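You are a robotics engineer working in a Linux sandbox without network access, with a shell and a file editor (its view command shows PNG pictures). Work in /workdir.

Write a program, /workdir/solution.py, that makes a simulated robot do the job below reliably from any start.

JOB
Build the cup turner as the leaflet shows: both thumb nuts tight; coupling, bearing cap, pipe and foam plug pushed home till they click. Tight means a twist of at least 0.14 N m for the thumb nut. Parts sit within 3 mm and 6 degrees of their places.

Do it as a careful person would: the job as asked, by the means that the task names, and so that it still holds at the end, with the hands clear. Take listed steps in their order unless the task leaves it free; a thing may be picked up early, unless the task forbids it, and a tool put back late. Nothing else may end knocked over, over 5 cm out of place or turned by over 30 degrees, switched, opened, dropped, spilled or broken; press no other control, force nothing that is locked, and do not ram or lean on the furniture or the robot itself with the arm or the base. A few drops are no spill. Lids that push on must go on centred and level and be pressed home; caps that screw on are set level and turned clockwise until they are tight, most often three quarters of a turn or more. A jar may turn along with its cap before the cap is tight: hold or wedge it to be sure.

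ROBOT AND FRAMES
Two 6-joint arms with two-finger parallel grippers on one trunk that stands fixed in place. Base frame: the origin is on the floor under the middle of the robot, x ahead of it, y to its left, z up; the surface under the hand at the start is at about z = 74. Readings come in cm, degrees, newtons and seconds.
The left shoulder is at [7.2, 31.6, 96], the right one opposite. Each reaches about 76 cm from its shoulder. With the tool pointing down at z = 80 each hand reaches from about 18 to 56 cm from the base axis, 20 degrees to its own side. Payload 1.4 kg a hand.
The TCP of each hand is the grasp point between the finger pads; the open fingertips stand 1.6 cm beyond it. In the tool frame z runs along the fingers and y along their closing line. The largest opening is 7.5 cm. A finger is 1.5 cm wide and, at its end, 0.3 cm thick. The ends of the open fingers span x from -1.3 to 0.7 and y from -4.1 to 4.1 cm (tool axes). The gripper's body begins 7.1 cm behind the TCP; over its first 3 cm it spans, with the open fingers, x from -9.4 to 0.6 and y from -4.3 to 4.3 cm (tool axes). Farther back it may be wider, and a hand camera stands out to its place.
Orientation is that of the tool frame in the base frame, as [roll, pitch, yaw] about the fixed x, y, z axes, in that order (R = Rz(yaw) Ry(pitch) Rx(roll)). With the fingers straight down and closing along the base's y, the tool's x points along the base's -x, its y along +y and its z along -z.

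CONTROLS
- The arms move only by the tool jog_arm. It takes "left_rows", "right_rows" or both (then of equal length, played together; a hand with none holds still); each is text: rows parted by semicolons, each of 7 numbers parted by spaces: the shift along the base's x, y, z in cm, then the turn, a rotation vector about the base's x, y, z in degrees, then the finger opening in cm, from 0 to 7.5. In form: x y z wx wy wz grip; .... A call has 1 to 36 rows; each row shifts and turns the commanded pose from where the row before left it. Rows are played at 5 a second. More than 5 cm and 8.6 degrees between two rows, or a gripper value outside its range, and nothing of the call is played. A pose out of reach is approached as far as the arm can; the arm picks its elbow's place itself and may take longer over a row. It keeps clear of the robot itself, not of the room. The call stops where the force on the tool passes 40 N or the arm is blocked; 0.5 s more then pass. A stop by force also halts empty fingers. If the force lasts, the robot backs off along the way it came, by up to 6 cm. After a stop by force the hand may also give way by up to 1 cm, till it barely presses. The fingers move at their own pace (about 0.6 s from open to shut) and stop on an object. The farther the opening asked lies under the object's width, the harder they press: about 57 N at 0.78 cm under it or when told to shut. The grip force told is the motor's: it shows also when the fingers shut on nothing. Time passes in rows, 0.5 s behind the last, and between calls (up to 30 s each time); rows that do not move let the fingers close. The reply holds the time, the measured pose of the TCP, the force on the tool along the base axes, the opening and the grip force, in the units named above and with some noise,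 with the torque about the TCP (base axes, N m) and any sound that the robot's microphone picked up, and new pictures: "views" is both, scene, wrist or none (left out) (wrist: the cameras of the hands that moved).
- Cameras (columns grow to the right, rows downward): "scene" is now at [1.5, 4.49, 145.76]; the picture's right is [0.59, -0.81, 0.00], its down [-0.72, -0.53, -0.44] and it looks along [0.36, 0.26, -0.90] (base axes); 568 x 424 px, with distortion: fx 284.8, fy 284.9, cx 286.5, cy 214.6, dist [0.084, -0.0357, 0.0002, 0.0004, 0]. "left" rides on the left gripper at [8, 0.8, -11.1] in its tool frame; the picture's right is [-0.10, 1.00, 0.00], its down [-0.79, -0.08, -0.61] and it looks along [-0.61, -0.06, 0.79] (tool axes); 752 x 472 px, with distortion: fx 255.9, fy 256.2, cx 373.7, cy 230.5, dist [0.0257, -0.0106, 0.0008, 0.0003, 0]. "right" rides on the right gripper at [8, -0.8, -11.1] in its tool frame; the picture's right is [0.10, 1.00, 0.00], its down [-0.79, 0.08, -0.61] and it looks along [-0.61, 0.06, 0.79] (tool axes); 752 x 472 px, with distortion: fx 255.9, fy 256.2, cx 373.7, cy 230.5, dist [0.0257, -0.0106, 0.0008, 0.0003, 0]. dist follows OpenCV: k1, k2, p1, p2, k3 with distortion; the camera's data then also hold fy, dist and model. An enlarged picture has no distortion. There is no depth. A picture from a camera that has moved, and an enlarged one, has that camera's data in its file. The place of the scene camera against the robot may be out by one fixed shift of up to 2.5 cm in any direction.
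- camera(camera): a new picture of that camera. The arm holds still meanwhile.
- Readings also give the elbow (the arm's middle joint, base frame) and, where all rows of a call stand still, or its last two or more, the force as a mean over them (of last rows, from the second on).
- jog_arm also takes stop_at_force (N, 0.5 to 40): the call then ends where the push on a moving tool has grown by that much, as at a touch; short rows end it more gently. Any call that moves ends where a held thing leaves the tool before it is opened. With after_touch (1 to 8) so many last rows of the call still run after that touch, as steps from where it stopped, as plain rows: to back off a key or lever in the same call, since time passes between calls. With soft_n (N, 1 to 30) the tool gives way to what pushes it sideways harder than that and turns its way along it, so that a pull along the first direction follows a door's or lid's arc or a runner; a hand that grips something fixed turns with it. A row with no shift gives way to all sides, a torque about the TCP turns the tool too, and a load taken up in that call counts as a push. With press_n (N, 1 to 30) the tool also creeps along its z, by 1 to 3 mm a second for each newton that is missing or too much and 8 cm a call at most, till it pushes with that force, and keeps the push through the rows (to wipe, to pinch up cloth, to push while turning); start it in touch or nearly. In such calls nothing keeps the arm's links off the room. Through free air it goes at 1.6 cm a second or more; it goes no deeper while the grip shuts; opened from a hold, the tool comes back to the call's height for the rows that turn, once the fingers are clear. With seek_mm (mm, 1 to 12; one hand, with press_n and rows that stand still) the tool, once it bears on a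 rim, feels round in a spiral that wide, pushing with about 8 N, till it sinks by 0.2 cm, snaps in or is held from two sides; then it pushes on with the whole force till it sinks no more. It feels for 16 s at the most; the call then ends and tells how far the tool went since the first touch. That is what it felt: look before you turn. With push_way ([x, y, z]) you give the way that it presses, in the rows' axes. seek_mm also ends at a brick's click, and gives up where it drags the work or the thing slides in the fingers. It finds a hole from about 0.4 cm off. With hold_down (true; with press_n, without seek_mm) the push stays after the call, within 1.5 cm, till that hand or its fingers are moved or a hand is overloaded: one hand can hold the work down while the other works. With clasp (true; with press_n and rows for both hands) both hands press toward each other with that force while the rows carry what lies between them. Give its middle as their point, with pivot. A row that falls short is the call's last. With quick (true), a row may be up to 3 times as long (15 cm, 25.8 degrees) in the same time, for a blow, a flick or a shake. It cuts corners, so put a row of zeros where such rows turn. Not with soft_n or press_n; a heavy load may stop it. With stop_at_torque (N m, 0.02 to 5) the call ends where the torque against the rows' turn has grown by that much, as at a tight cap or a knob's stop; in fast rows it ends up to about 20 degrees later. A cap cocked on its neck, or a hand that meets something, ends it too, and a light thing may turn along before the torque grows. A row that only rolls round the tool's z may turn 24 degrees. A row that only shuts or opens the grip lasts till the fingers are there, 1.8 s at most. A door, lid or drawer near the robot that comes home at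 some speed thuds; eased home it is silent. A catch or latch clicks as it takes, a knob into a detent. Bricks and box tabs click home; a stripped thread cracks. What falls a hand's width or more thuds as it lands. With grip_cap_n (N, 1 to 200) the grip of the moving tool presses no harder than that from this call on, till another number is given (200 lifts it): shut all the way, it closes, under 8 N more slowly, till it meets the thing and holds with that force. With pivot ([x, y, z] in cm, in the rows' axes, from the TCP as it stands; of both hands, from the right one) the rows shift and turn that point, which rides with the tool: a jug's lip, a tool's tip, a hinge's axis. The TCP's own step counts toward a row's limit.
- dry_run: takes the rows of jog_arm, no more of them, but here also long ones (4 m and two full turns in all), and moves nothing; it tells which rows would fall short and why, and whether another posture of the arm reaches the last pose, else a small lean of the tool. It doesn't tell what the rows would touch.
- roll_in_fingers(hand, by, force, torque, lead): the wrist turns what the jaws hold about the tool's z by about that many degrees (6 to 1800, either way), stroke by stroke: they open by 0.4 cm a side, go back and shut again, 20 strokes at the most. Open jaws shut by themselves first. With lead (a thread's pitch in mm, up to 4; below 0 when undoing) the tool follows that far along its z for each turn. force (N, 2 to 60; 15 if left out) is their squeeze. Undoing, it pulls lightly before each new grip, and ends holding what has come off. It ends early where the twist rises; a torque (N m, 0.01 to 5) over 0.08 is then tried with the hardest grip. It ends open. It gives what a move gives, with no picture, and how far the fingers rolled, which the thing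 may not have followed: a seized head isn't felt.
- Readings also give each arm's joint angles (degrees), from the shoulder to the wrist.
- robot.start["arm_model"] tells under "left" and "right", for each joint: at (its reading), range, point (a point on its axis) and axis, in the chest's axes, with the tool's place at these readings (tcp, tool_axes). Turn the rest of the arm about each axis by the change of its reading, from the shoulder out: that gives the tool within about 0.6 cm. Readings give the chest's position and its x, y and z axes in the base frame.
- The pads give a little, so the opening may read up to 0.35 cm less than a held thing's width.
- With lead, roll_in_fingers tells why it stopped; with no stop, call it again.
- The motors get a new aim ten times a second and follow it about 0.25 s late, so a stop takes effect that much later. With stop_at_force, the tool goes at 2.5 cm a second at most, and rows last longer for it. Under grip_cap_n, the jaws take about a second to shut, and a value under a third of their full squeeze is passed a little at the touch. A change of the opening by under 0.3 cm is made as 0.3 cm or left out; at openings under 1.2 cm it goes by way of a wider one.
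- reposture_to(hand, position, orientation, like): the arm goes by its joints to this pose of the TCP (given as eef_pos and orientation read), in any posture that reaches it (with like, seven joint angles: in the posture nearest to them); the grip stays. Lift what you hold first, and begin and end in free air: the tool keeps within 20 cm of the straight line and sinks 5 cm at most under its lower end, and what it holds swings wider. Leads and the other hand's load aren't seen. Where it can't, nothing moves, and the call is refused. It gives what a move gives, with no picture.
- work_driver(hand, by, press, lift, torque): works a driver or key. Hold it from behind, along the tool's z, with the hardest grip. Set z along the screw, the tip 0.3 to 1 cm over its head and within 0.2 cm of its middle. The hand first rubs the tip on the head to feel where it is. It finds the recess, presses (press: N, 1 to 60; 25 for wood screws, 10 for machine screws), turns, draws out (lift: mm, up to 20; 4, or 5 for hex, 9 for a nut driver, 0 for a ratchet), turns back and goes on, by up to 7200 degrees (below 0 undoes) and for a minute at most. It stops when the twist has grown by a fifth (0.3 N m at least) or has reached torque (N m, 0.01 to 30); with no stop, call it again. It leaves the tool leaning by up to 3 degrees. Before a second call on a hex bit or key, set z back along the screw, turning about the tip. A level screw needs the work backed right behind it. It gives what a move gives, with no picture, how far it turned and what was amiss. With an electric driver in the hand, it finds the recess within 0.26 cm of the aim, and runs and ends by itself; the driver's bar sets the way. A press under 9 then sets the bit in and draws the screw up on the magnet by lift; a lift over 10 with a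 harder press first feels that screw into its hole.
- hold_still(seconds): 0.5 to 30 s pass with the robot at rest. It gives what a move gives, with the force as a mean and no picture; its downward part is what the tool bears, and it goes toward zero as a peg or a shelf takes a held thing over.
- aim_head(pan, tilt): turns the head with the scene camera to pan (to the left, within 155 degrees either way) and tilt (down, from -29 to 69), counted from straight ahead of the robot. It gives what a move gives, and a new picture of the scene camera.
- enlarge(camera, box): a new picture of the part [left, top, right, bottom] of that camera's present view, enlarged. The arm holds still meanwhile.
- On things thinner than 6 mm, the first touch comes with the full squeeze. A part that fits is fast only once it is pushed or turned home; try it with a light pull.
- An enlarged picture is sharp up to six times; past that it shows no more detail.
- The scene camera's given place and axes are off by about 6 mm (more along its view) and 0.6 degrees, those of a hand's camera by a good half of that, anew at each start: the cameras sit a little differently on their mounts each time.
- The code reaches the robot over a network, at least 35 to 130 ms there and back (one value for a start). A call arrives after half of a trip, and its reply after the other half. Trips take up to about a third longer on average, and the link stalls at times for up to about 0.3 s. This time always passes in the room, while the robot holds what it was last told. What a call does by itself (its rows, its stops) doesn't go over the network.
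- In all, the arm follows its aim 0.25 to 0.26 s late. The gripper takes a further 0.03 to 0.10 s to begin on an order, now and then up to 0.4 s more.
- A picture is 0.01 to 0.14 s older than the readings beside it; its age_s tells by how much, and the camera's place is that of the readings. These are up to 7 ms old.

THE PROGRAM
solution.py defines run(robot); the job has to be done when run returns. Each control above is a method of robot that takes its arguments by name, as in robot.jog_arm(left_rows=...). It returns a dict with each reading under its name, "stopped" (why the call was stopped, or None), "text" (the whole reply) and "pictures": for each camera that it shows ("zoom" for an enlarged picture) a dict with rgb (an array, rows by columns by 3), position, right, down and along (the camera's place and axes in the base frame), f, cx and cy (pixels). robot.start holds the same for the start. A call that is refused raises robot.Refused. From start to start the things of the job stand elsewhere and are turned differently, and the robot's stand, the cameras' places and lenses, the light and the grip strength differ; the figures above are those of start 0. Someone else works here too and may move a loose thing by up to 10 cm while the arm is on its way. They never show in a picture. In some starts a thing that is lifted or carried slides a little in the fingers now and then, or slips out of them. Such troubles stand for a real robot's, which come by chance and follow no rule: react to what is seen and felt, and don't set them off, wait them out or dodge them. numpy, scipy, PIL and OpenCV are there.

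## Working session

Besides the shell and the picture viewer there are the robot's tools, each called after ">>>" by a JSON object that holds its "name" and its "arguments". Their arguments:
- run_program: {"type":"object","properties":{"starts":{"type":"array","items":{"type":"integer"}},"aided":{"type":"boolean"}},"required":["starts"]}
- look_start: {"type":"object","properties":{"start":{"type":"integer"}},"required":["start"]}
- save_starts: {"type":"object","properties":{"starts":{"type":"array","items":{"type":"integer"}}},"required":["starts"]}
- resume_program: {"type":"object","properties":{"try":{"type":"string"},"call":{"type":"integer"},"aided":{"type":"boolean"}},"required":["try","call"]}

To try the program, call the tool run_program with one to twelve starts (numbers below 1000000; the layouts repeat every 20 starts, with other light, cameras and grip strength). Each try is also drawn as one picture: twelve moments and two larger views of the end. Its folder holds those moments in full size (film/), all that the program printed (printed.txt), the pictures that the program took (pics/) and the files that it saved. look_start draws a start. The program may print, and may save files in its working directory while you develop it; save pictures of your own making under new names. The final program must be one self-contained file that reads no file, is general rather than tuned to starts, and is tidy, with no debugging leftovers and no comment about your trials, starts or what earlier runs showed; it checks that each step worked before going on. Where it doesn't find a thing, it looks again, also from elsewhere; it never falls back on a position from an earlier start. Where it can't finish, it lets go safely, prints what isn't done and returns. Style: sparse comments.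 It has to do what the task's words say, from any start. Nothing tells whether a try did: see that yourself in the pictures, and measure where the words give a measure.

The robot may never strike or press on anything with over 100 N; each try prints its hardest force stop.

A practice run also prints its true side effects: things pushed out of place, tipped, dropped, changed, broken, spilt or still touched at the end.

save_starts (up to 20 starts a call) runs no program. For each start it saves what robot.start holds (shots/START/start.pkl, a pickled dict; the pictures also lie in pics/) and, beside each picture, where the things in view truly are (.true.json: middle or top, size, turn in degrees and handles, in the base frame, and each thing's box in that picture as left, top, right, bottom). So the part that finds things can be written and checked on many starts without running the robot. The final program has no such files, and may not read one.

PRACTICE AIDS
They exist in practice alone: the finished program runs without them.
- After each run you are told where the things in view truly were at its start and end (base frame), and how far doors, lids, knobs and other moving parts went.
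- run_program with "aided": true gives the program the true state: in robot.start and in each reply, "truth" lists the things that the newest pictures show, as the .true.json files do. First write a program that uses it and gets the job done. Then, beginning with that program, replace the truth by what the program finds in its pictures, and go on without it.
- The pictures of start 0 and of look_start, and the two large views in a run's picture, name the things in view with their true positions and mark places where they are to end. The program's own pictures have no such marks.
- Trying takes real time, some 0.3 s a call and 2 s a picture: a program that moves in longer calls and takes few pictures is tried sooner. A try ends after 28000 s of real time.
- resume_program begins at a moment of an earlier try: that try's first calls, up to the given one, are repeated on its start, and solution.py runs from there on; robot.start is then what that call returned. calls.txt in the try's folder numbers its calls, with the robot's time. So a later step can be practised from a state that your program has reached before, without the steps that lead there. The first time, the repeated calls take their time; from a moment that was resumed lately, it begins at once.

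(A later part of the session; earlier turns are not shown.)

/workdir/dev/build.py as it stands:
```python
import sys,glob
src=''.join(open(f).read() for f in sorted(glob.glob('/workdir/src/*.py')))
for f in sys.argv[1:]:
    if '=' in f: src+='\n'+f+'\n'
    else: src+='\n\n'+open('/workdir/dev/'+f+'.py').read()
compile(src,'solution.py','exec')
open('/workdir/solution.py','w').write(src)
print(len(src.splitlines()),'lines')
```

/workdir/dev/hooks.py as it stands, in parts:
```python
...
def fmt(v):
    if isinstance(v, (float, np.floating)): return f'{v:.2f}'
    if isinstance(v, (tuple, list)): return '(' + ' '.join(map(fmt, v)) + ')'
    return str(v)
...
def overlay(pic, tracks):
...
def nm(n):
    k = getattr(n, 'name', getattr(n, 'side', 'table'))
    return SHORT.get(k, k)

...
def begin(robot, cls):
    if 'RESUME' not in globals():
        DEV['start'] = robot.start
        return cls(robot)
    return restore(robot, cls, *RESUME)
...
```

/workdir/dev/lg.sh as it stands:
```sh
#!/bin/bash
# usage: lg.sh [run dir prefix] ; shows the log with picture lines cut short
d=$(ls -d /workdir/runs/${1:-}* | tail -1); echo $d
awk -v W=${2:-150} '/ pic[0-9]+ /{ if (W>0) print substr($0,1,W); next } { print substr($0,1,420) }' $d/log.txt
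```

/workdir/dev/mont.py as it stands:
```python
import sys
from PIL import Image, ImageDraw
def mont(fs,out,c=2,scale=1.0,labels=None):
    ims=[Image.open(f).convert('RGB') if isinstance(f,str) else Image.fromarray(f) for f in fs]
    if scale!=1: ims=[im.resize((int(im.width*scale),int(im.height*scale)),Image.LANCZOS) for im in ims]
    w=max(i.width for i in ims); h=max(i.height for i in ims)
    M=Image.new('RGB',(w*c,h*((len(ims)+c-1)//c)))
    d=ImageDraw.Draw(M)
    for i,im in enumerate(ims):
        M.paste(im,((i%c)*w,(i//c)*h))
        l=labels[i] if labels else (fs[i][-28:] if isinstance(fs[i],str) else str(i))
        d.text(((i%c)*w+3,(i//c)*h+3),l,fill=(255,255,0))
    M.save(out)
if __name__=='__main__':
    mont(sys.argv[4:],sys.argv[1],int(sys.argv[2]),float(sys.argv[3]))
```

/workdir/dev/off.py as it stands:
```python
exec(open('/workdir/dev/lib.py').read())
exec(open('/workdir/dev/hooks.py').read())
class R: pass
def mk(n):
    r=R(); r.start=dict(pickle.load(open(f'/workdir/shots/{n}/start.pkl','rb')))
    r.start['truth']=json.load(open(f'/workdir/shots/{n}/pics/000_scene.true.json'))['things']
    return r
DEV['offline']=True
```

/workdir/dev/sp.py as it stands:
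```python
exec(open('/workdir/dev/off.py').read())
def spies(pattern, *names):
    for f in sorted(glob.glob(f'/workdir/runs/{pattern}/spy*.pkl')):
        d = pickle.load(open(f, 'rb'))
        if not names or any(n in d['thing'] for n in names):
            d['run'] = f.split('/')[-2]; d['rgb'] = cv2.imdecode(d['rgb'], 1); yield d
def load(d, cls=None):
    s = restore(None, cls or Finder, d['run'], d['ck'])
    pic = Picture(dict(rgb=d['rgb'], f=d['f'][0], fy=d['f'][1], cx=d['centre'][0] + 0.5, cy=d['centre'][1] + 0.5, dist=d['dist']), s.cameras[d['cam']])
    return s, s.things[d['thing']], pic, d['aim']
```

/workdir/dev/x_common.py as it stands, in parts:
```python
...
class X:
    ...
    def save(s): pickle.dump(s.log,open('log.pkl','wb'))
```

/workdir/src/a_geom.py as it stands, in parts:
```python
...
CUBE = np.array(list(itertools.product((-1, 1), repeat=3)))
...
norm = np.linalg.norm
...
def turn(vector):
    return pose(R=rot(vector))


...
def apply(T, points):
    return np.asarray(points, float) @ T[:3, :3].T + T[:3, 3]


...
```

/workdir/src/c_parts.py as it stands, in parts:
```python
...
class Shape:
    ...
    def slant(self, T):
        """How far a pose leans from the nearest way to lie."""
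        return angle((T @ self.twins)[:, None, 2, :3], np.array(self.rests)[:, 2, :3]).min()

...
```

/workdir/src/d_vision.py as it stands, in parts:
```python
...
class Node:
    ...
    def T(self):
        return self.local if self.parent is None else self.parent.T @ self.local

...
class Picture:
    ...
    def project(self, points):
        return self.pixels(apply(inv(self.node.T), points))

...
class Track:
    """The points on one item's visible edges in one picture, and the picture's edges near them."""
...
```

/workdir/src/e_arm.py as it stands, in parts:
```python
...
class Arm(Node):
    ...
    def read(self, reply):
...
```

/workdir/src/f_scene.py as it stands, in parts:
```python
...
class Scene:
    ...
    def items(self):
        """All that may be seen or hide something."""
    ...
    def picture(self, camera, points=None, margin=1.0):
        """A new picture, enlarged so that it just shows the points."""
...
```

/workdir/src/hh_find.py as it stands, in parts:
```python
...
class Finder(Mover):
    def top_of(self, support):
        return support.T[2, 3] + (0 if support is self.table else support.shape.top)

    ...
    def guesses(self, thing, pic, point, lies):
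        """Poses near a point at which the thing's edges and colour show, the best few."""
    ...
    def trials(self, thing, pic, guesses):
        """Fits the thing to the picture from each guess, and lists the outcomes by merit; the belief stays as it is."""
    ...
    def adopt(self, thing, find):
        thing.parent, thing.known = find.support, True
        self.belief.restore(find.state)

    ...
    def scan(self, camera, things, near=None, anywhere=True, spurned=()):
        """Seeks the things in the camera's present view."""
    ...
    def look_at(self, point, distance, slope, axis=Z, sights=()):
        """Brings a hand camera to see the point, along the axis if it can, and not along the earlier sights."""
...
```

View /tmp/m.png

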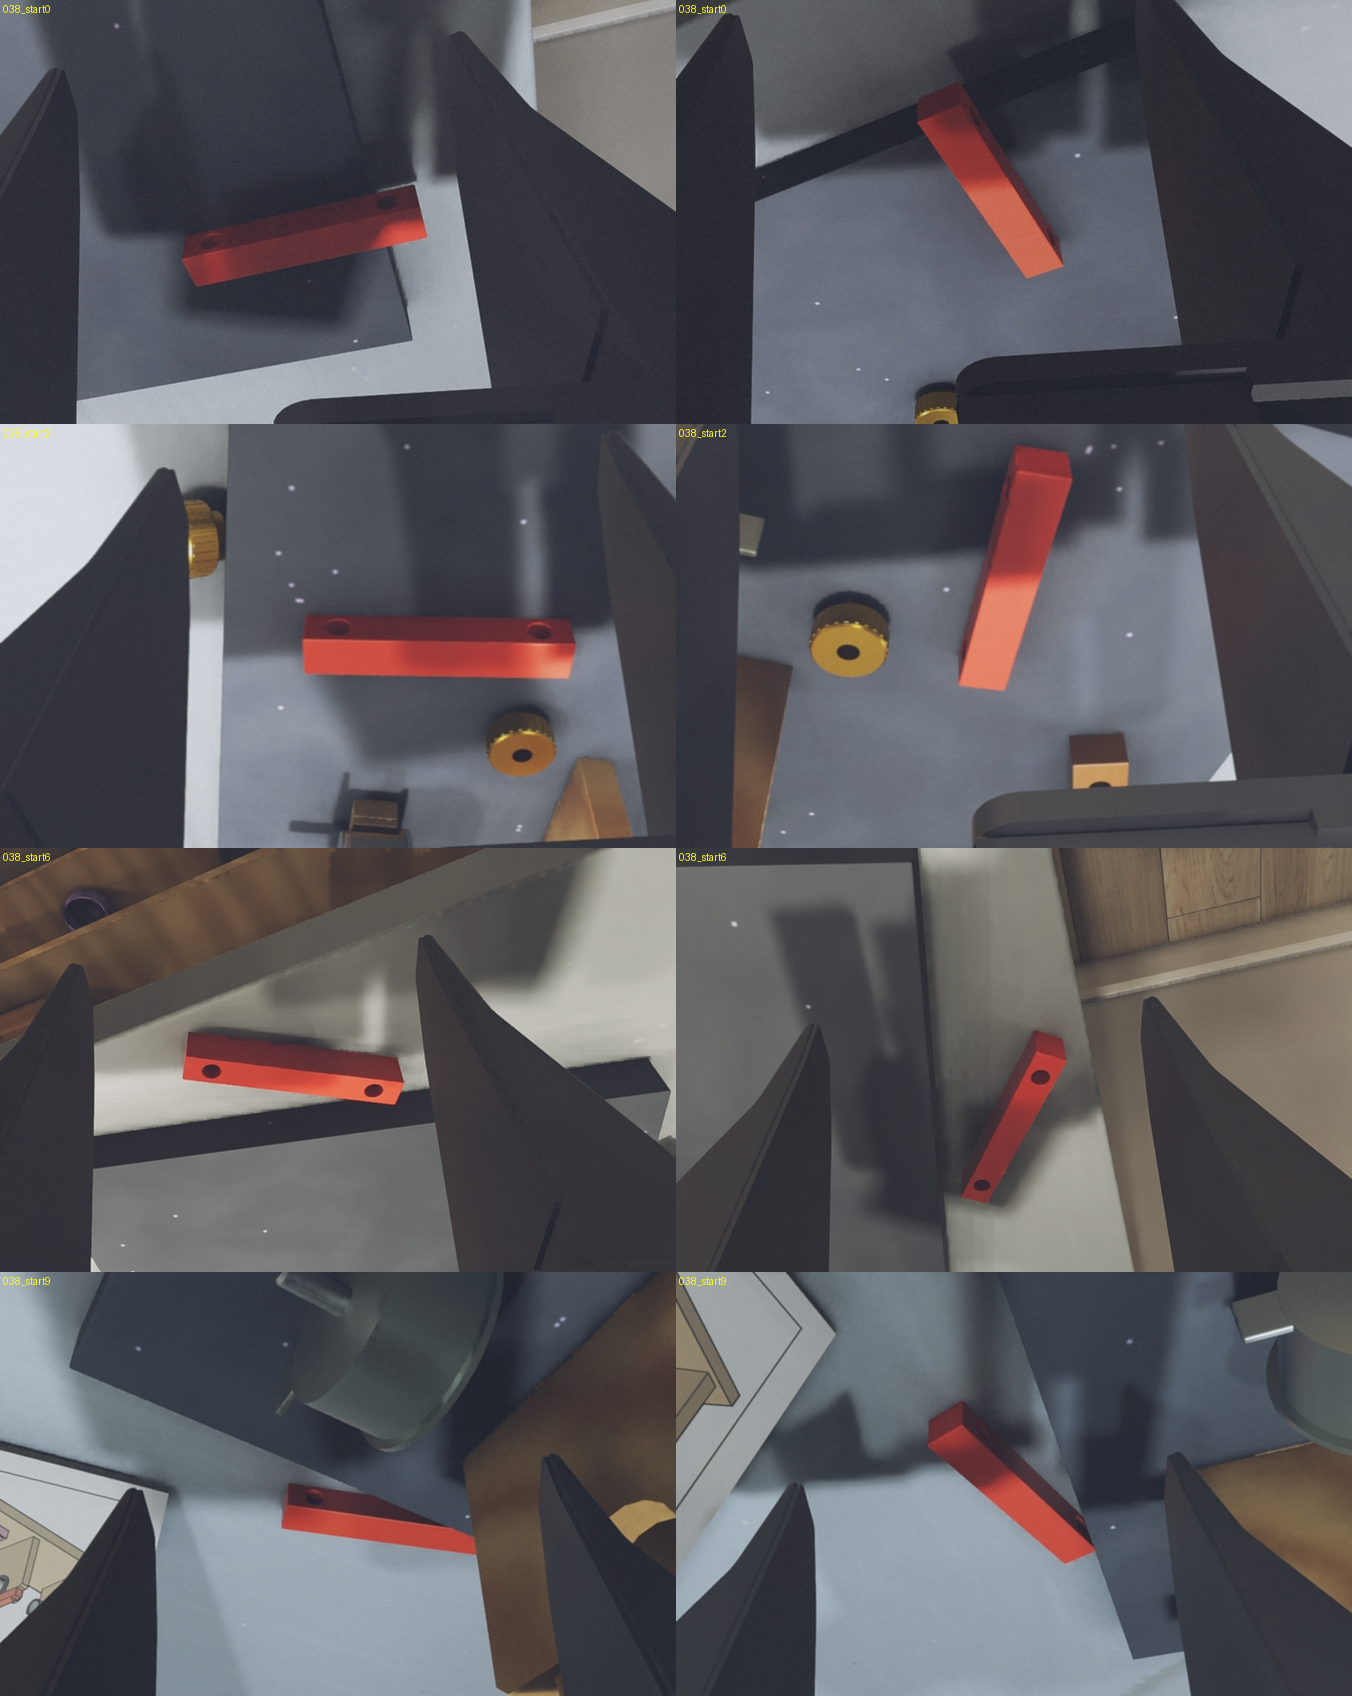

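```bash
cd /workdir && cat > /tmp/a.py <<'EOF'
exec(open('/workdir/dev/sp.py').read())
L=list(spies('038*','cap'))
def crop(i,x,y):
    x=int(x/0.9); y=int(y/0.9); im=L[i]['rgb'][y-30:y+30,x-40:x+40]
    im=np.clip((im/255.)**0.7*280,0,255).astype(np.uint8)
    return cv2.resize(im,None,fx=4,fy=4,interpolation=cv2.INTER_CUBIC)
mont([crop(0,210,242),crop(0,387,202),crop(2,338,627-424),crop(2,540,631-424),crop(4,212,1071-848),crop(4,373,1090-848),crop(5,1040-676,1077-848),crop(5,982-676,1185-848)],'/tmp/m.png',4)
print([l['f'] for l in L])
for n in (0,2,6,9):
    r=mk(n); print([ {k:v for k,v in t.items() if k!='box'} for t in r.start['truth'] if 'cap' in t['name']])
EOF
python /tmp/a.py
```

```text
[array([824.4, 824.4]), array([854.3, 854.3]), array([918., 918.]), array([994.8, 994.8]), array([739.7, 739.7]), array([712.4, 712.4]), array([903.6, 903.6]), array([823.9, 823.9])]
[{'name': 'bearing cap', 'centre': [19.9, 66.8, 76.4], 'size': [1.2, 8.0, 1.4], 'yaw': 180.0, 'tilt': 90, 'foot_top_z': [75.8, 77.0]}]
[{'name': 'bearing cap', 'centre': [40.8, 38.0, 76.4], 'size': [1.2, 8.0, 1.4], 'yaw': -12.0, 'tilt': 90, 'foot_top_z': [75.8, 77.0]}]
[{'name': 'bearing cap', 'centre': [25.1, 60.5, 74.7], 'size': [1.2, 8.0, 1.4], 'yaw': 145.0, 'tilt': 180, 'foot_top_z': [74.0, 75.4]}]
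[{'name': 'bearing cap', 'centre': [46.4, 57.7, 74.6], 'size': [1.2, 8.0, 1.4], 'yaw': -143.0, 'tilt': 90, 'foot_top_z': [74.0, 75.2]}]
```

View /tmp/m.png

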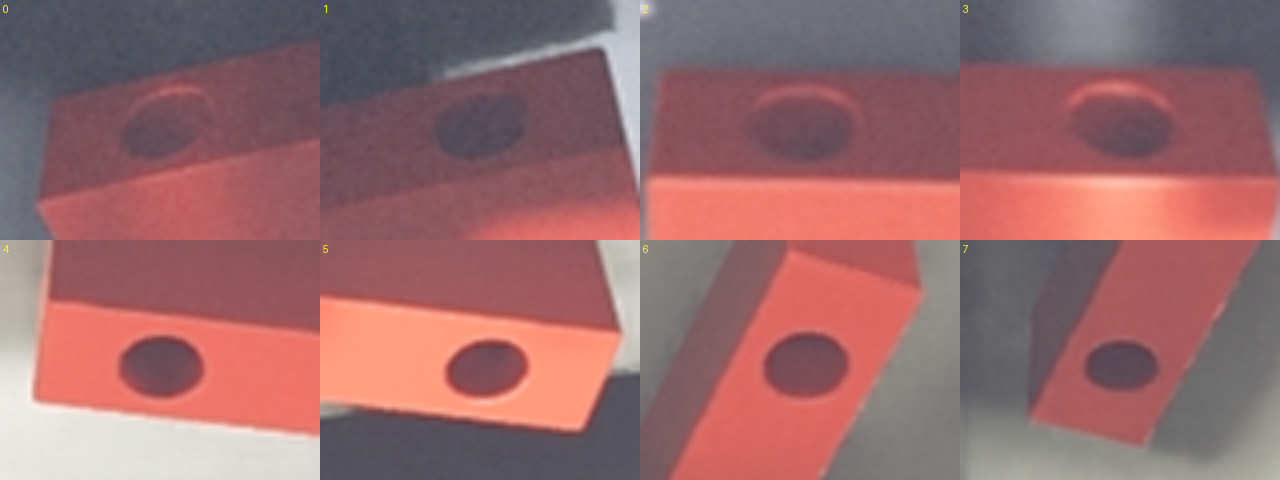

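```bash
cd /workdir && ls pics | head -20; ls /tmp/*.png /tmp/*.jpg 2>/dev/null | head -60; ls runs | head -20; for r in runs/00[1-6]*; do echo $r $(ls $r/pics/*.png | wc -l) $(ls $r | tr '\n' ' ' | cut -c1-150); done
```

```text
/tmp/a.jpg
/tmp/a.png
/tmp/b.jpg
/tmp/d1.png
/tmp/m.png
/tmp/m1.png
/tmp/m2.png
/tmp/m3.png
/tmp/m4.png
/tmp/m5.png
/tmp/m6.png
/tmp/top0.png
/tmp/top1.png
/tmp/top10.png
/tmp/top11.png
/tmp/top12.png
/tmp/top13.png
/tmp/top14.png
/tmp/top15.png
/tmp/top16.png
/tmp/top17.png
/tmp/top18.png
/tmp/top19.png
/tmp/top2.png
/tmp/top3.png
/tmp/top4.png
/tmp/top5.png
/tmp/top6.png
/tmp/top7.png
/tmp/top8.png
/tmp/top9.png
/tmp/v044.jpg
/tmp/v045.jpg
/tmp/v046.jpg
/tmp/v047.jpg
/tmp/v048.jpg
002_start0
003_start0
004_start1
005_start0
006_start0
006_start5
007_start6
007_start9
008_start0
009_start0
010_start0
011_start0
011_start3
012_start0
013_start0
014_start0
015_start0
016_start0
017_start0
018_start0
runs/002_start0 16 calls.txt film film.png head.png pics printed.txt solution.py z0.png z1.png z10.png z2.png z3.png z4.png z5.png z6.png z7.png z8.png z9.png
runs/003_start0 13 calls.txt film film.png l0.png l0z.png l1.png l1f.png l1y.png l1z.png l2.png log.pkl pics printed.txt s1.png s2.png s3.png solution.py
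runs/004_start1 50 a.png a_mot.png a_nut.png a_nut2.png a_up.png b.png b_bar.png b_cap.png b_up.png c.png c_mot.png c_up.png calls.txt d.png d_mot.png d_up.png e.png f.p
runs/005_start0 3 calls.txt film film.png pics printed.txt solution.py
runs/006_start0 63 calls.txt film film.png log.pkl pics printed.txt solution.py
runs/006_start5 63 calls.txt film film.png log.pkl pics printed.txt solution.py
```

```bash
cd /workdir && python dev/mont.py /tmp/m.png 4 0.45 runs/002_start0/z*.png runs/003_start0/l*.png
```

```text
(no output)
```

View /tmp/m.png

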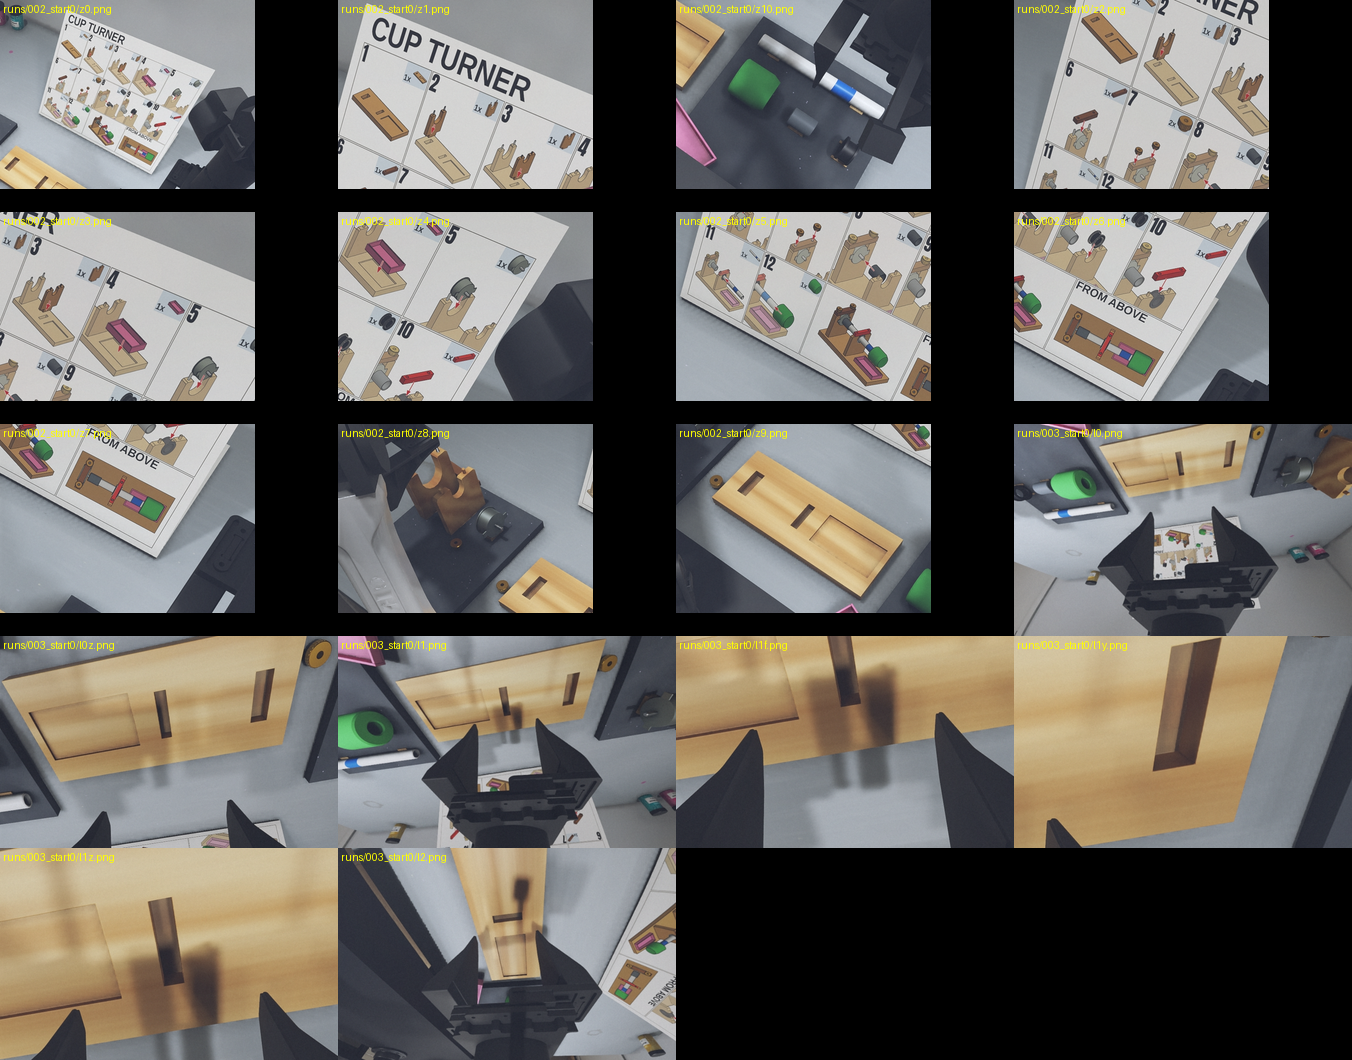

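```bash
cd /workdir && ls runs/038_start0/ck_*; tail -2 runs/038_start0/calls.txt; cat > dev/t7.py <<'EOF'
def main(robot):
    s = begin(robot, Finder)
    F = s.things['leaflet'].T @ turn(-29 * X)
    p = apply(F, (17.5, 0, 13.5))
    cam, _ = s.look_at(p, 21, 45, axis=X)
    for k, (q, r) in enumerate((((17.5, 0, 14), 4), ((17.5, 0, 12.5), 1), ((19, 0, 16), 1), ((12, 0, 5), 2))):
        Image.fromarray(s.picture(cam, apply(F, q) + r * CUBE, 0.2).rgb[::-1, ::-1]).save(f'leaf{k}.png')
EOF
python dev/build.py hooks t7 "RESUME=('038_start0',78)"
```

```text
runs/038_start0/ck_30.pkl
runs/038_start0/ck_35.pkl
runs/038_start0/ck_38.pkl
runs/038_start0/ck_47.pkl
runs/038_start0/ck_50.pkl
runs/038_start0/ck_53.pkl
runs/038_start0/ck_56.pkl
runs/038_start0/ck_78.pkl
77 157.5 s enlarge
78 158.7 s enlarge
2132 lines
```

>>> {"name": "resume_program", "arguments": {"try": "038_start0", "call": 78}}

```text
start 0: the program ran to its end; ended at 166 s after 5 calls; force stops 0; side effects: none; picture: runs/039_start0/film.png
truly, at the start (base frame, cm): turner base middle [32.5, 30.0, 75.0], turned -90.0 degrees; motor upright middle [37.2, 70.3, 81.0], turned -89.0 degrees; pipe upright middle [37.4, 63.3, 80.0], turned -89.0 degrees; drip tray middle [19.7, 11.2, 76.7], turned 67.0 degrees; geared motor middle [37.6, 55.2, 79.0], turned 97.0 degrees; clamp bar middle [45.1, 72.1, 76.4], turned -4.0 degrees; bearing bush middle [31.6, -8.9, 77.6], turned -95.0 degrees; thumb nut middle [31.1, 59.6, 76.4], turned 131.0 degrees; thumb nut middle [29.8, 47.2, 74.6], turned 6.0 degrees; shaft coupling middle [31.8, -1.8, 77.1], turned 89.0 degrees; bearing cap middle [19.9, 66.8, 76.4], turned 180.0 degrees; banded pipe middle [39.8, -0.5, 76.8], turned -95.0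 degrees; green foam plug middle [31.9, 6.4, 78.6], turned -91.0 degrees; motor parts board middle [31.4, 62.2, 75.4], turned -89.0 degrees; pipe parts board middle [30.3, -0.3, 75.0], turned -91.0 degrees; purple t-shirt middle [35.1, -39.0, 76.8], its own corners (two of the hem, then the upper outer ends) [[33.3, -45.3, 74.2], [42.0, -42.4, 74.2], [44.7, -39.4, 74.1], [26.9, -43.4, 74.1]], the middle of its top edge [37.2, -29.0, 74.2], 20% lying open
truly, at the end (base frame, cm): turner base middle [32.5, 30.0, 75.0], turned -90.0 degrees; motor upright middle [37.2, 70.3, 81.0], turned -89.0 degrees; pipe upright middle [37.4, 63.3, 80.0], turned -89.0 degrees; drip tray middle [19.7, 11.2, 76.7], turned 67.0 degrees; geared motor middle [37.6, 55.2, 79.0], turned 97.0 degrees; clamp bar middle [45.1, 72.1, 76.4], turned -4.0 degrees; bearing bush middle [31.6, -8.9, 77.6], turned -95.0 degrees; thumb nut middle [31.1, 59.6, 76.4], turned 131.0 degrees; thumb nut middle [29.8, 47.2, 74.6], turned 6.0 degrees; shaft coupling middle [31.8, -1.8, 77.1], turned 89.0 degrees; bearing cap middle [19.9, 66.8, 76.4], turned 180.0 degrees; banded pipe middle [39.8, -0.5, 76.8], turned -95.0 degrees; green foam plug middle [31.9, 6.4, 78.6], turned -91.0 degrees; cup turner leaflet middle [64.1, 27.6, 87.3], turned -89.0 degrees; pipe parts board middle [30.3, -0.3, 75.0], turned -91.0 degrees; purple t-shirt middle [35.1, -39.0, 76.8], its own corners (two of the hem, then the upper outer ends) [[33.3, -45.3, 74.2], [42.0, -42.4, 74.2], [44.7, -39.4, 74.1], [26.9, -43.4, 74.1]], the middle of its top edge [37.2, -29.0, 74.2], 20% lying open
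done 134s real, cpu 3
```

```bash
cd /workdir && python dev/mont.py /tmp/m.png 2 0.9 runs/039_start0/leaf?.png
```

```text
(no output)
```

View /tmp/m.png

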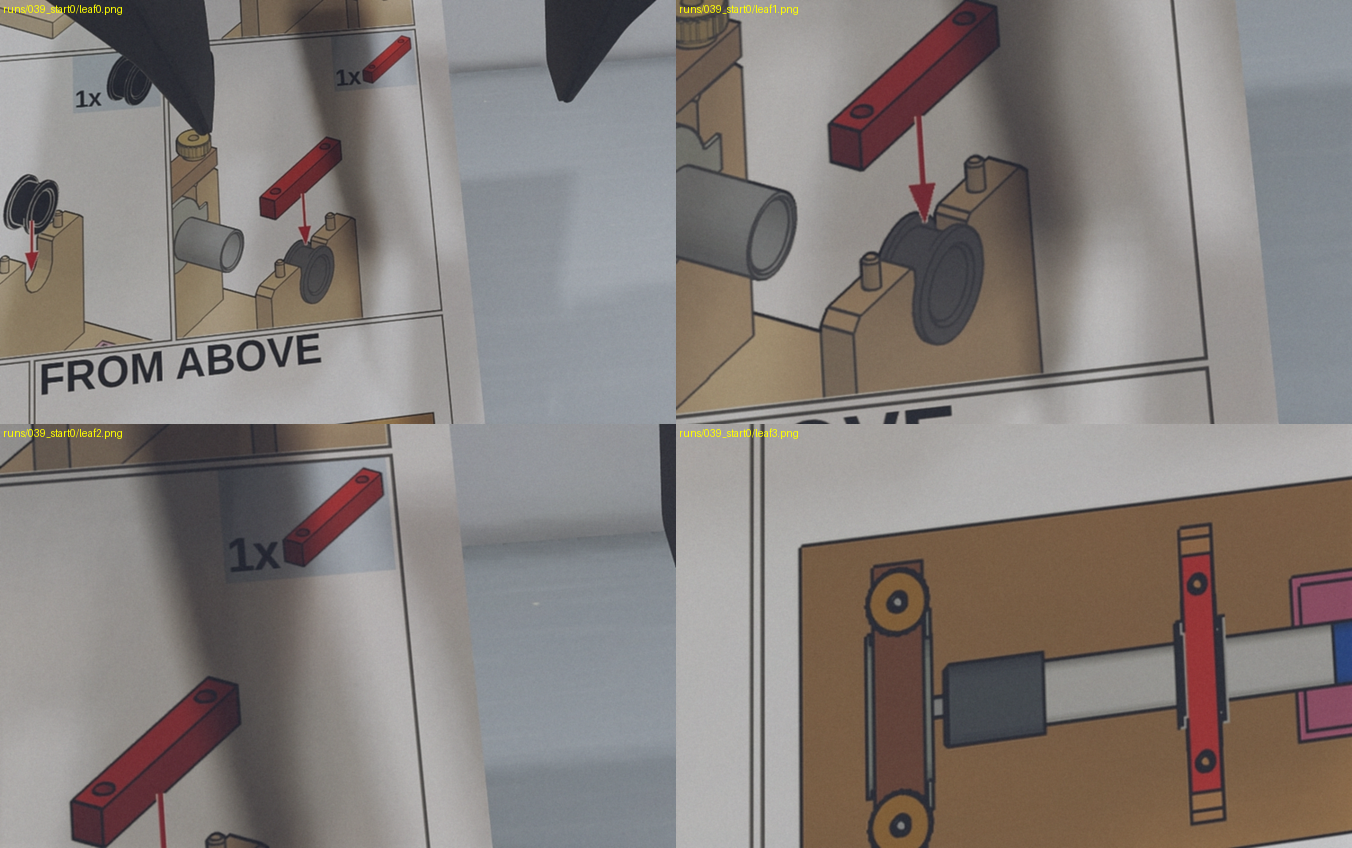

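```bash
cd /workdir && dev/lg.sh 038_start2 150 | awk 'NR<48' | grep -v CHECK | cut -c1-170; dev/lg.sh 038_start9 150 | awk 'NR<30' | cut -c1-170
```

```text
/workdir/runs/038_start2
[1 0s]   pic1 scene x1.0 0.0s 
[2 0s]     base [56. 51.] ((10.16 0.49) (8.43 0.49) (-11.12 0.52))
[3 0s]     base [51.  8.] ((151.60 1.24) (72.55 0.96))
[6 15s] outlook 0 scene (leaflet B1 B2 PU MU motor pipe foam coup bush)
[7 15s]   pic2 scene x1.0 0.0s base:0.68/97(0.02)
[8 15s]     leaflet [68.  8.] ((84.01 1.18))
[9 15s]     first board [48.5 44.5] ((110.13 1.28) (61.80 0.94))
[10 15s]     second board [23. 34.] ((19.93 0.60) (-14.04 0.36))
[11 15s]     second board [ 21.5 -20. ] ((15.60 0.56) (8.81 0.43) (-7.37 0.42))
[12 15s]     second board [ 47.  -15.5] ((124.82 1.29) (54.23 0.86))
[13 15s]     pipe upright holder [51.38 43.32] ((87.59 1.08) (84.34 1.06))
[14 15s]     motor upright holder [53.14 50.27] ((107.50 1.10) (105.80 1.09))
[15 15s]     motor holder [49.82 36.15] ((57.87 0.99) (-10.10 0.51))
[16 15s]     pipe holder [ 53.62 -17.87] ((31.15 0.52) (29.16 0.84))
[17 15s]     foam plug holder [ 45.33 -12.08] ((68.32 1.30) (24.03 0.98))
[18 15s]     bush holder [ 46.04 -27.11] ((41.88 0.95) (39.81 0.93))
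[19 24s] outlook 1 left (coup)
[20 24s]   pic3 left x1.0 2.1s L:0.58/163 base:0.68/186(2.14) B1:0.73/84(1.39) PU:0.57/35(1.41) MU:0.47/22(1.30) motor:0.43/44(1.49) leaflet:0.75/46(2
[22 37s] outlook 2 right (coup)
[23 37s]   pic4 right x1.0 2.3s R:0.66/173 base:0.78/211(1.46) B2:0.79/130(0.92) pipe:0.72/55(1.12) foam:0.53/56(0.97) leaflet:0.65/106(1.81)
[25 52s] outlook 3 left (coup)
[26 52s]   pic5 left x1.0 0.7s B2:0.86/58(0.61) foam:0.42/35(0.49) bush:0.55/62(0.60) L:0.54/158 base:0.67/286(0.59) leaflet:0.76/71(0.77) B1:0.82/92(
[27 57s] outlook 4 left (coup)
[28 57s]   pic6 left x1.0 0.5s B1:0.83/100(0.71) PU:0.59/50(0.71) MU:0.57/74(0.74) motor:0.54/46(0.69) L:0.52/158 leaflet:0.83/19(1.01)
[29 57s]     coupling [ 14.25 -39.25] ((-16.97 0.41) (-19.86 0.43) (-29.83 0.39))
[30 57s]     coupling [ 14.5 -30.5] ((-29.06 0.42) (-32.79 0.42) (-35.03 0.40))
[31 57s]     coupling [22.   22.75] ((-11.14 0.50) (-17.78 0.44))
[32 57s]     coupling [ 14.25 -35.25] ((-15.16 0.42) (-19.85 0.43) (-26.20 0.40))
[34 74s] outlook 5 right (coup)
[35 74s]   pic7 right x1.0 0.3s B2:0.89/110(0.70) pipe:0.76/72(0.71) foam:0.76/29(0.72) bush:0.52/47(0.63) R:0.63/176 leaflet:0.82/109(1.35)
[36 74s]     coupling holder [ 45.66 -20.9 ] ((51.21 0.85) (26.80 0.76))
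[38 83s] outlook 0 scene (tray cap bar n1 n2)
[39 83s]   pic8 scene x1.0 0.3s base:0.68/98(0.01) leaflet:0.81/75(0.03) B1:0.82/64(0.02) B2:0.83/83(0.02) PU:0.59/31(0.01) MU:0.55/40(0.01) motor:0.3
[40 83s]     drip tray [ 35.75 -24.25] ((119.63 1.23) (71.10 1.33))
[41 83s]     bearing cap [41.   40.75] ((46.01 1.25) (45.81 1.27) (15.17 0.90))
[42 83s]     clamp bar [35.75 53.5 ] ((53.70 1.26) (8.29 0.75) (5.29 0.72))
[43 83s]     first nut [36.5 31. ] ((12.31 0.94) (10.97 0.76) (10.74 0.77))
[44 83s]     second nut [45.25 41.25] ((12.38 0.94) (5.38 0.65) (5.37 0.74))
[46 95s]   pic9 right x1.0 0.4s B1:0.90/21(0.32) B2:0.84/86(0.15) foam:0.52/12(0.14) coup:0.66/37(0.14) bar:0.60/17(0.35) R:0.68/176
[47 95s]     inspect drip tray [ 0.52  0.44 -0.73] ((118.25 1.25 B2 1 1) (66.16 1.25 B2 179 0) (27.92 0.93 B2 166 13) (-17.57 0.67 B2 18 18))
[50 110s]   pic10 left x1.0 0.4s base:0.67/177(0.08) leaflet:0.80/38(0.13) B1:0.74/142(0.13) B2:0.85/40(0.12) PU:0.37/10(0.13) pipe:0.42/35(0.13) bar:
[51 110s]     inspect bearing cap [ 0.68  0.   -0.73] ((56.50 1.13 B1 87 2) (54.33 1.12 B1 92 2) (41.56 0.92 B1 10 10) (37.55 0.98 B1 16 16))
[53 116s]   pic11 left x1.0 0.5s base:0.73/285(0.28) leaflet:0.79/20(0.28) B1:0.76/137(0.23) PU:0.68/36(0.21) motor:0.52/53(0.20) n1:0.54/29(0.23) n2:
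/workdir/runs/038_start9
[1 0s]   pic1 scene x1.0 0.0s 
[2 0s]     base [40. 66.] ((1.85 0.46) (-5.33 0.53) (-5.91 0.49))
[3 0s]     base [40. 30.] ((132.92 1.07) (59.90 0.82))
[6 15s] outlook 0 scene (leaflet B1 B2 PU MU motor pipe foam coup bush)
[7 15s]   pic2 scene x1.0 0.0s base:0.66/95(0.04)
[8 15s]     leaflet [54. 24.] ((93.47 1.16) (-1.11 0.59))
[9 15s]     first board [30.5 55. ] ((30.41 0.98) (3.72 0.66) (-6.30 0.52))
[10 15s]     second board [38.  -3.5] ((92.08 1.16) (41.54 0.74))
[11 15s]     motor holder [39.81 63.85] ((-14.76 0.46) (-23.53 0.43))
[12 15s]     motor holder [ 40.97 -11.62] ((-17.39 0.46) (-25.51 0.43))
[13 15s]     pipe holder [44.49 -5.88] ((54.06 0.74) (53.02 1.05))
[14 15s]     foam plug holder [36.75  1.09] ((43.53 1.26) (20.65 0.98))
[15 15s]     bush holder [ 35.94 -14.08] ((37.40 0.93) (36.67 0.92))
[16 24s] outlook 1 left (PU MU motor coup)
[17 24s]   pic3 left x1.0 2.1s L:0.64/148 base:0.70/331(0.45) leaflet:0.74/105(0.98) B1:0.36/155(1.27) B2:0.58/24(0.96)
[19 37s] outlook 2 right (PU MU motor coup)
[20 37s]   pic4 right x1.0 1.6s R:0.57/172 base:0.41/18(2.61) B2:0.84/116(1.59) pipe:0.73/59(1.45) bush:0.43/49(1.13) leaflet:0.85/151(3.16) B1:0.75/1
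[21 37s]     motor holder [ 40.94 -11.25] ((-19.36 0.45) (-29.86 0.40))
[22 37s]     coupling holder [36.83 -6.82] ((10.87 0.68) (3.48 0.63))
[24 54s] outlook 3 left (PU MU motor coup)
[25 54s]   pic5 left x1.0 0.3s base:0.73/183(0.80) L:0.54/153 leaflet:0.79/111(0.97) B1:0.68/84(0.87)
[26 60s] outlook 4 left (PU MU motor coup)
[27 60s]   pic6 left x1.0 0.8s base:0.46/29(0.53) B1:0.38/178(0.55) L:0.53/153 leaflet:0.82/89(0.76)
[28 60s]     pipe upright [16.5 52.5] ((-7.52 0.38) (-11.50 0.37) (-18.14 0.41))
[29 60s]     pipe upright [38.  57.5] ((74.89 1.09) (16.22 0.76) (4.60 0.69))
[30 60s]     motor upright [17. 53.] ((-5.36 0.43) (-26.50 0.41) (-28.46 0.38))
[31 60s]     motor [39. 50.] ((37.66 0.99) (-9.02 0.53) (-13.67 0.50))
[32 60s]     coupling [14.5 30. ] ((-18.19 0.47) (-21.34 0.39) (-22.85 0.38))
```

```bash
cd /workdir && cat > /tmp/a.py <<'EOF'
exec(open('/workdir/dev/sp.py').read())
ims=[];lab=[]
for d in list(spies('038_start2','first nut'))[:2]+list(spies('038_start9','first nut'))[:2]:
    s,th,pic,aim=load(d); t0=time.time()
    g=s.guesses(th,pic,aim,th.shape.lies)+s.guesses(th,pic,aim,th.shape.leans)
    fs=s.trials(th,pic,g); print(len(th.shape.lies),len(th.shape.leans),time.time()-t0,aim,pic.f)
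    for f in fs[:6]: print('  ',fmt((f.merit,f.likeness,nm(f.support),f.T[:3,3],f.T[:3,2],th.shape.slant(f.T))))
    s.adopt(th,fs[0]); t=Track(pic,th.item,s.items(),4); t.scan(3)
    x,y=pic.project(th.T[:3,3]).astype(int); c=lambda im: cv2.resize(im[max(y-100,0):y+100,max(x-110,0):x+110],None,fx=1.5,fy=1.5)
    ims+=[c(pic.rgb),c(overlay(pic,[t]))]
mont(ims,'/tmp/m.png',4)
EOF
python /tmp/a.py
```

```text
38 136 3.6736059188842773 [36.5  30.75 76.18] [1387.8 1387.8]
   (33.72 0.87 table [36.55 30.61 75.81] [-0.14 -0.72  0.68] 42.66)
   (26.39 0.82 table [36.52 30.7  75.67] [-0.06 -0.72  0.69] 43.80)
   (8.17 0.74 table [36.57 30.92 75.46] [-0.02 -0.81  0.59] 36.32)
   (-2.37 0.58 table [36.66 31.24 74.76] [-0.01 -0.01  1.  ] 0.46)
   (-4.11 0.58 table [36.59 31.29 75.22] [ 0.18 -0.98  0.02] 1.43)
   (-4.64 0.58 table [36.73 31.1  75.32] [-0.21 -0.98  0.02] 1.21)
38 136 3.685473918914795 [36.5  32.   76.16] [1542.6 1542.6]
   (12.34 0.64 table [36.84 31.11 74.96] [-0.25 -0.8   0.54] 33.08)
   (10.38 0.63 table [36.63 30.77 75.22] [ 0.28  0.78 -0.56] 33.96)
   (3.14 0.48 table [37.   30.66 74.67] [-0.    0.01 -1.  ] 0.90)
   (2.01 0.55 table [36.73 30.99 75.28] [ 0.2   0.88 -0.43] 25.16)
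   (-0.95 0.58 B1 [36.36 32.23 76.58] [ 0.25  0.72 -0.64] 40.10)
   (-1.47 0.56 B1 [36.47 32.7  76.28] [-0.27 -0.79  0.55] 33.57)
38 136 3.686589479446411 [34.25 43.25 75.71] [1529.7 1529.7]
   (34.03 0.81 table [34.27 43.86 74.76] [ 0.08 -0.99  0.06] 4.56)
   (33.84 0.81 table [34.28 43.86 74.76] [ 0.08 -0.99  0.07] 3.76)
   (20.61 0.72 table [34.38 43.81 74.81] [-0.   -1.    0.05] 4.34)
   (6.54 0.74 table [34.31 43.38 74.98] [ 0.01 -0.22  0.98] 12.79)
   (6.38 0.66 table [34.22 43.55 74.72] [-0.13  0.99  0.01] 0.74)
   (-2.05 0.73 table [34.42 43.33 75.15] [-0.31 -0.65  0.69] 44.11)
38 136 3.8329803943634033 [34.25 44.   75.73] [1407.3 1407.3]
   (35.35 0.77 table [34.18 43.93 74.75] [ 0.01 -1.    0.03] 1.90)
   (30.05 0.75 table [34.21 43.86 74.73] [ 0.05 -0.99  0.1 ] 6.51)
   (22.79 0.71 table [34.22 43.48 74.77] [-0.04  1.   -0.03] 1.94)
   (21.84 0.70 table [34.27 42.86 74.17] [-0.01  0.98 -0.19] 11.62)
   (20.49 0.66 B1 [33.98 44.89 76.4 ] [-0.05  1.    0.03] 3.41)
   (19.25 0.65 B1 [34.   44.92 76.44] [-0.07  1.    0.03] 1.81)
```

View /tmp/m.png

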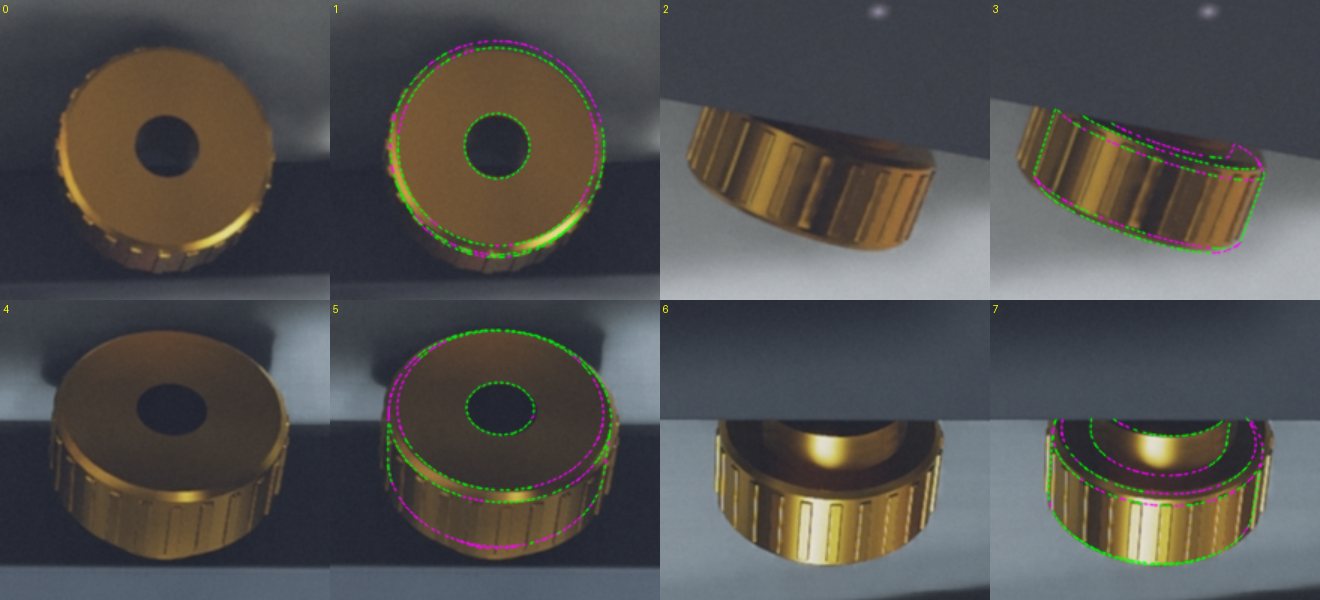

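```bash
cd /workdir && cat > /tmp/a.py <<'EOF'
exec(open('/workdir/dev/sp.py').read())
print([t['size'] for t in mk(0).start['truth'] if 'nut' in t['name']])
ims=[]
for d in list(spies('038_start0','nut'))+list(spies('038_start6','nut'))+list(spies('038_start2','second nut'))[:1]:
    s,th,pic,aim=load(d)
    fs=s.trials(th,pic,s.guesses(th,pic,aim,th.shape.lies)); f=fs[0]
    eye=pic.node.T[:3,3].copy(); top=s.top_of(f.support); tab=s.table.T[2,3]
    s.adopt(th,f); print(d['run'],fmt((f.merit,f.likeness,nm(f.support),f.T[:3,3],top,tab,s.table.T[2,3],pic.node.T[:3,3]-eye,norm(eye-f.T[:3,3]))))
    t=Track(pic,th.item,s.items(),4); t.scan(3)
    x,y=pic.project(th.T[:3,3]).astype(int); ims+=[cv2.resize(overlay(pic,[t])[max(y-100,0):y+100,max(x-100,0):x+100],None,fx=2.2,fy=2.2)]
mont(ims,'/tmp/m.png',3)
EOF
python /tmp/a.py
```

```text
[[2.1, 2.1, 1.3], [2.1, 2.1, 1.3]]
038_start0 (15.75 0.78 table [29.17 47.7  74.83] 73.99 73.99 74.00 [ 0.02 -0.04 -0.08] 21.21)
038_start0 (23.27 0.75 B1 [30.49 59.93 76.43] 75.67 73.83 73.84 [ 0. -0. -0.] 22.34)
038_start0 (21.49 0.76 B1 [30.56 59.79 76.43] 75.63 73.78 73.79 [0.   0.01 0.  ] 22.21)
038_start6 (25.02 0.74 table [28.2  45.56 74.69] 73.82 73.82 73.86 [ 0.02 -0.    0.  ] 22.24)
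038_start6 (26.24 0.66 table [28.13 45.65 74.46] 73.77 73.77 73.78 [ 0.    0.01 -0.  ] 22.32)
038_start2 (19.40 0.76 B1 [44.39 40.95 76.67] 75.85 73.99 73.99 [ 0.   -0.   -0.01] 22.07)
```

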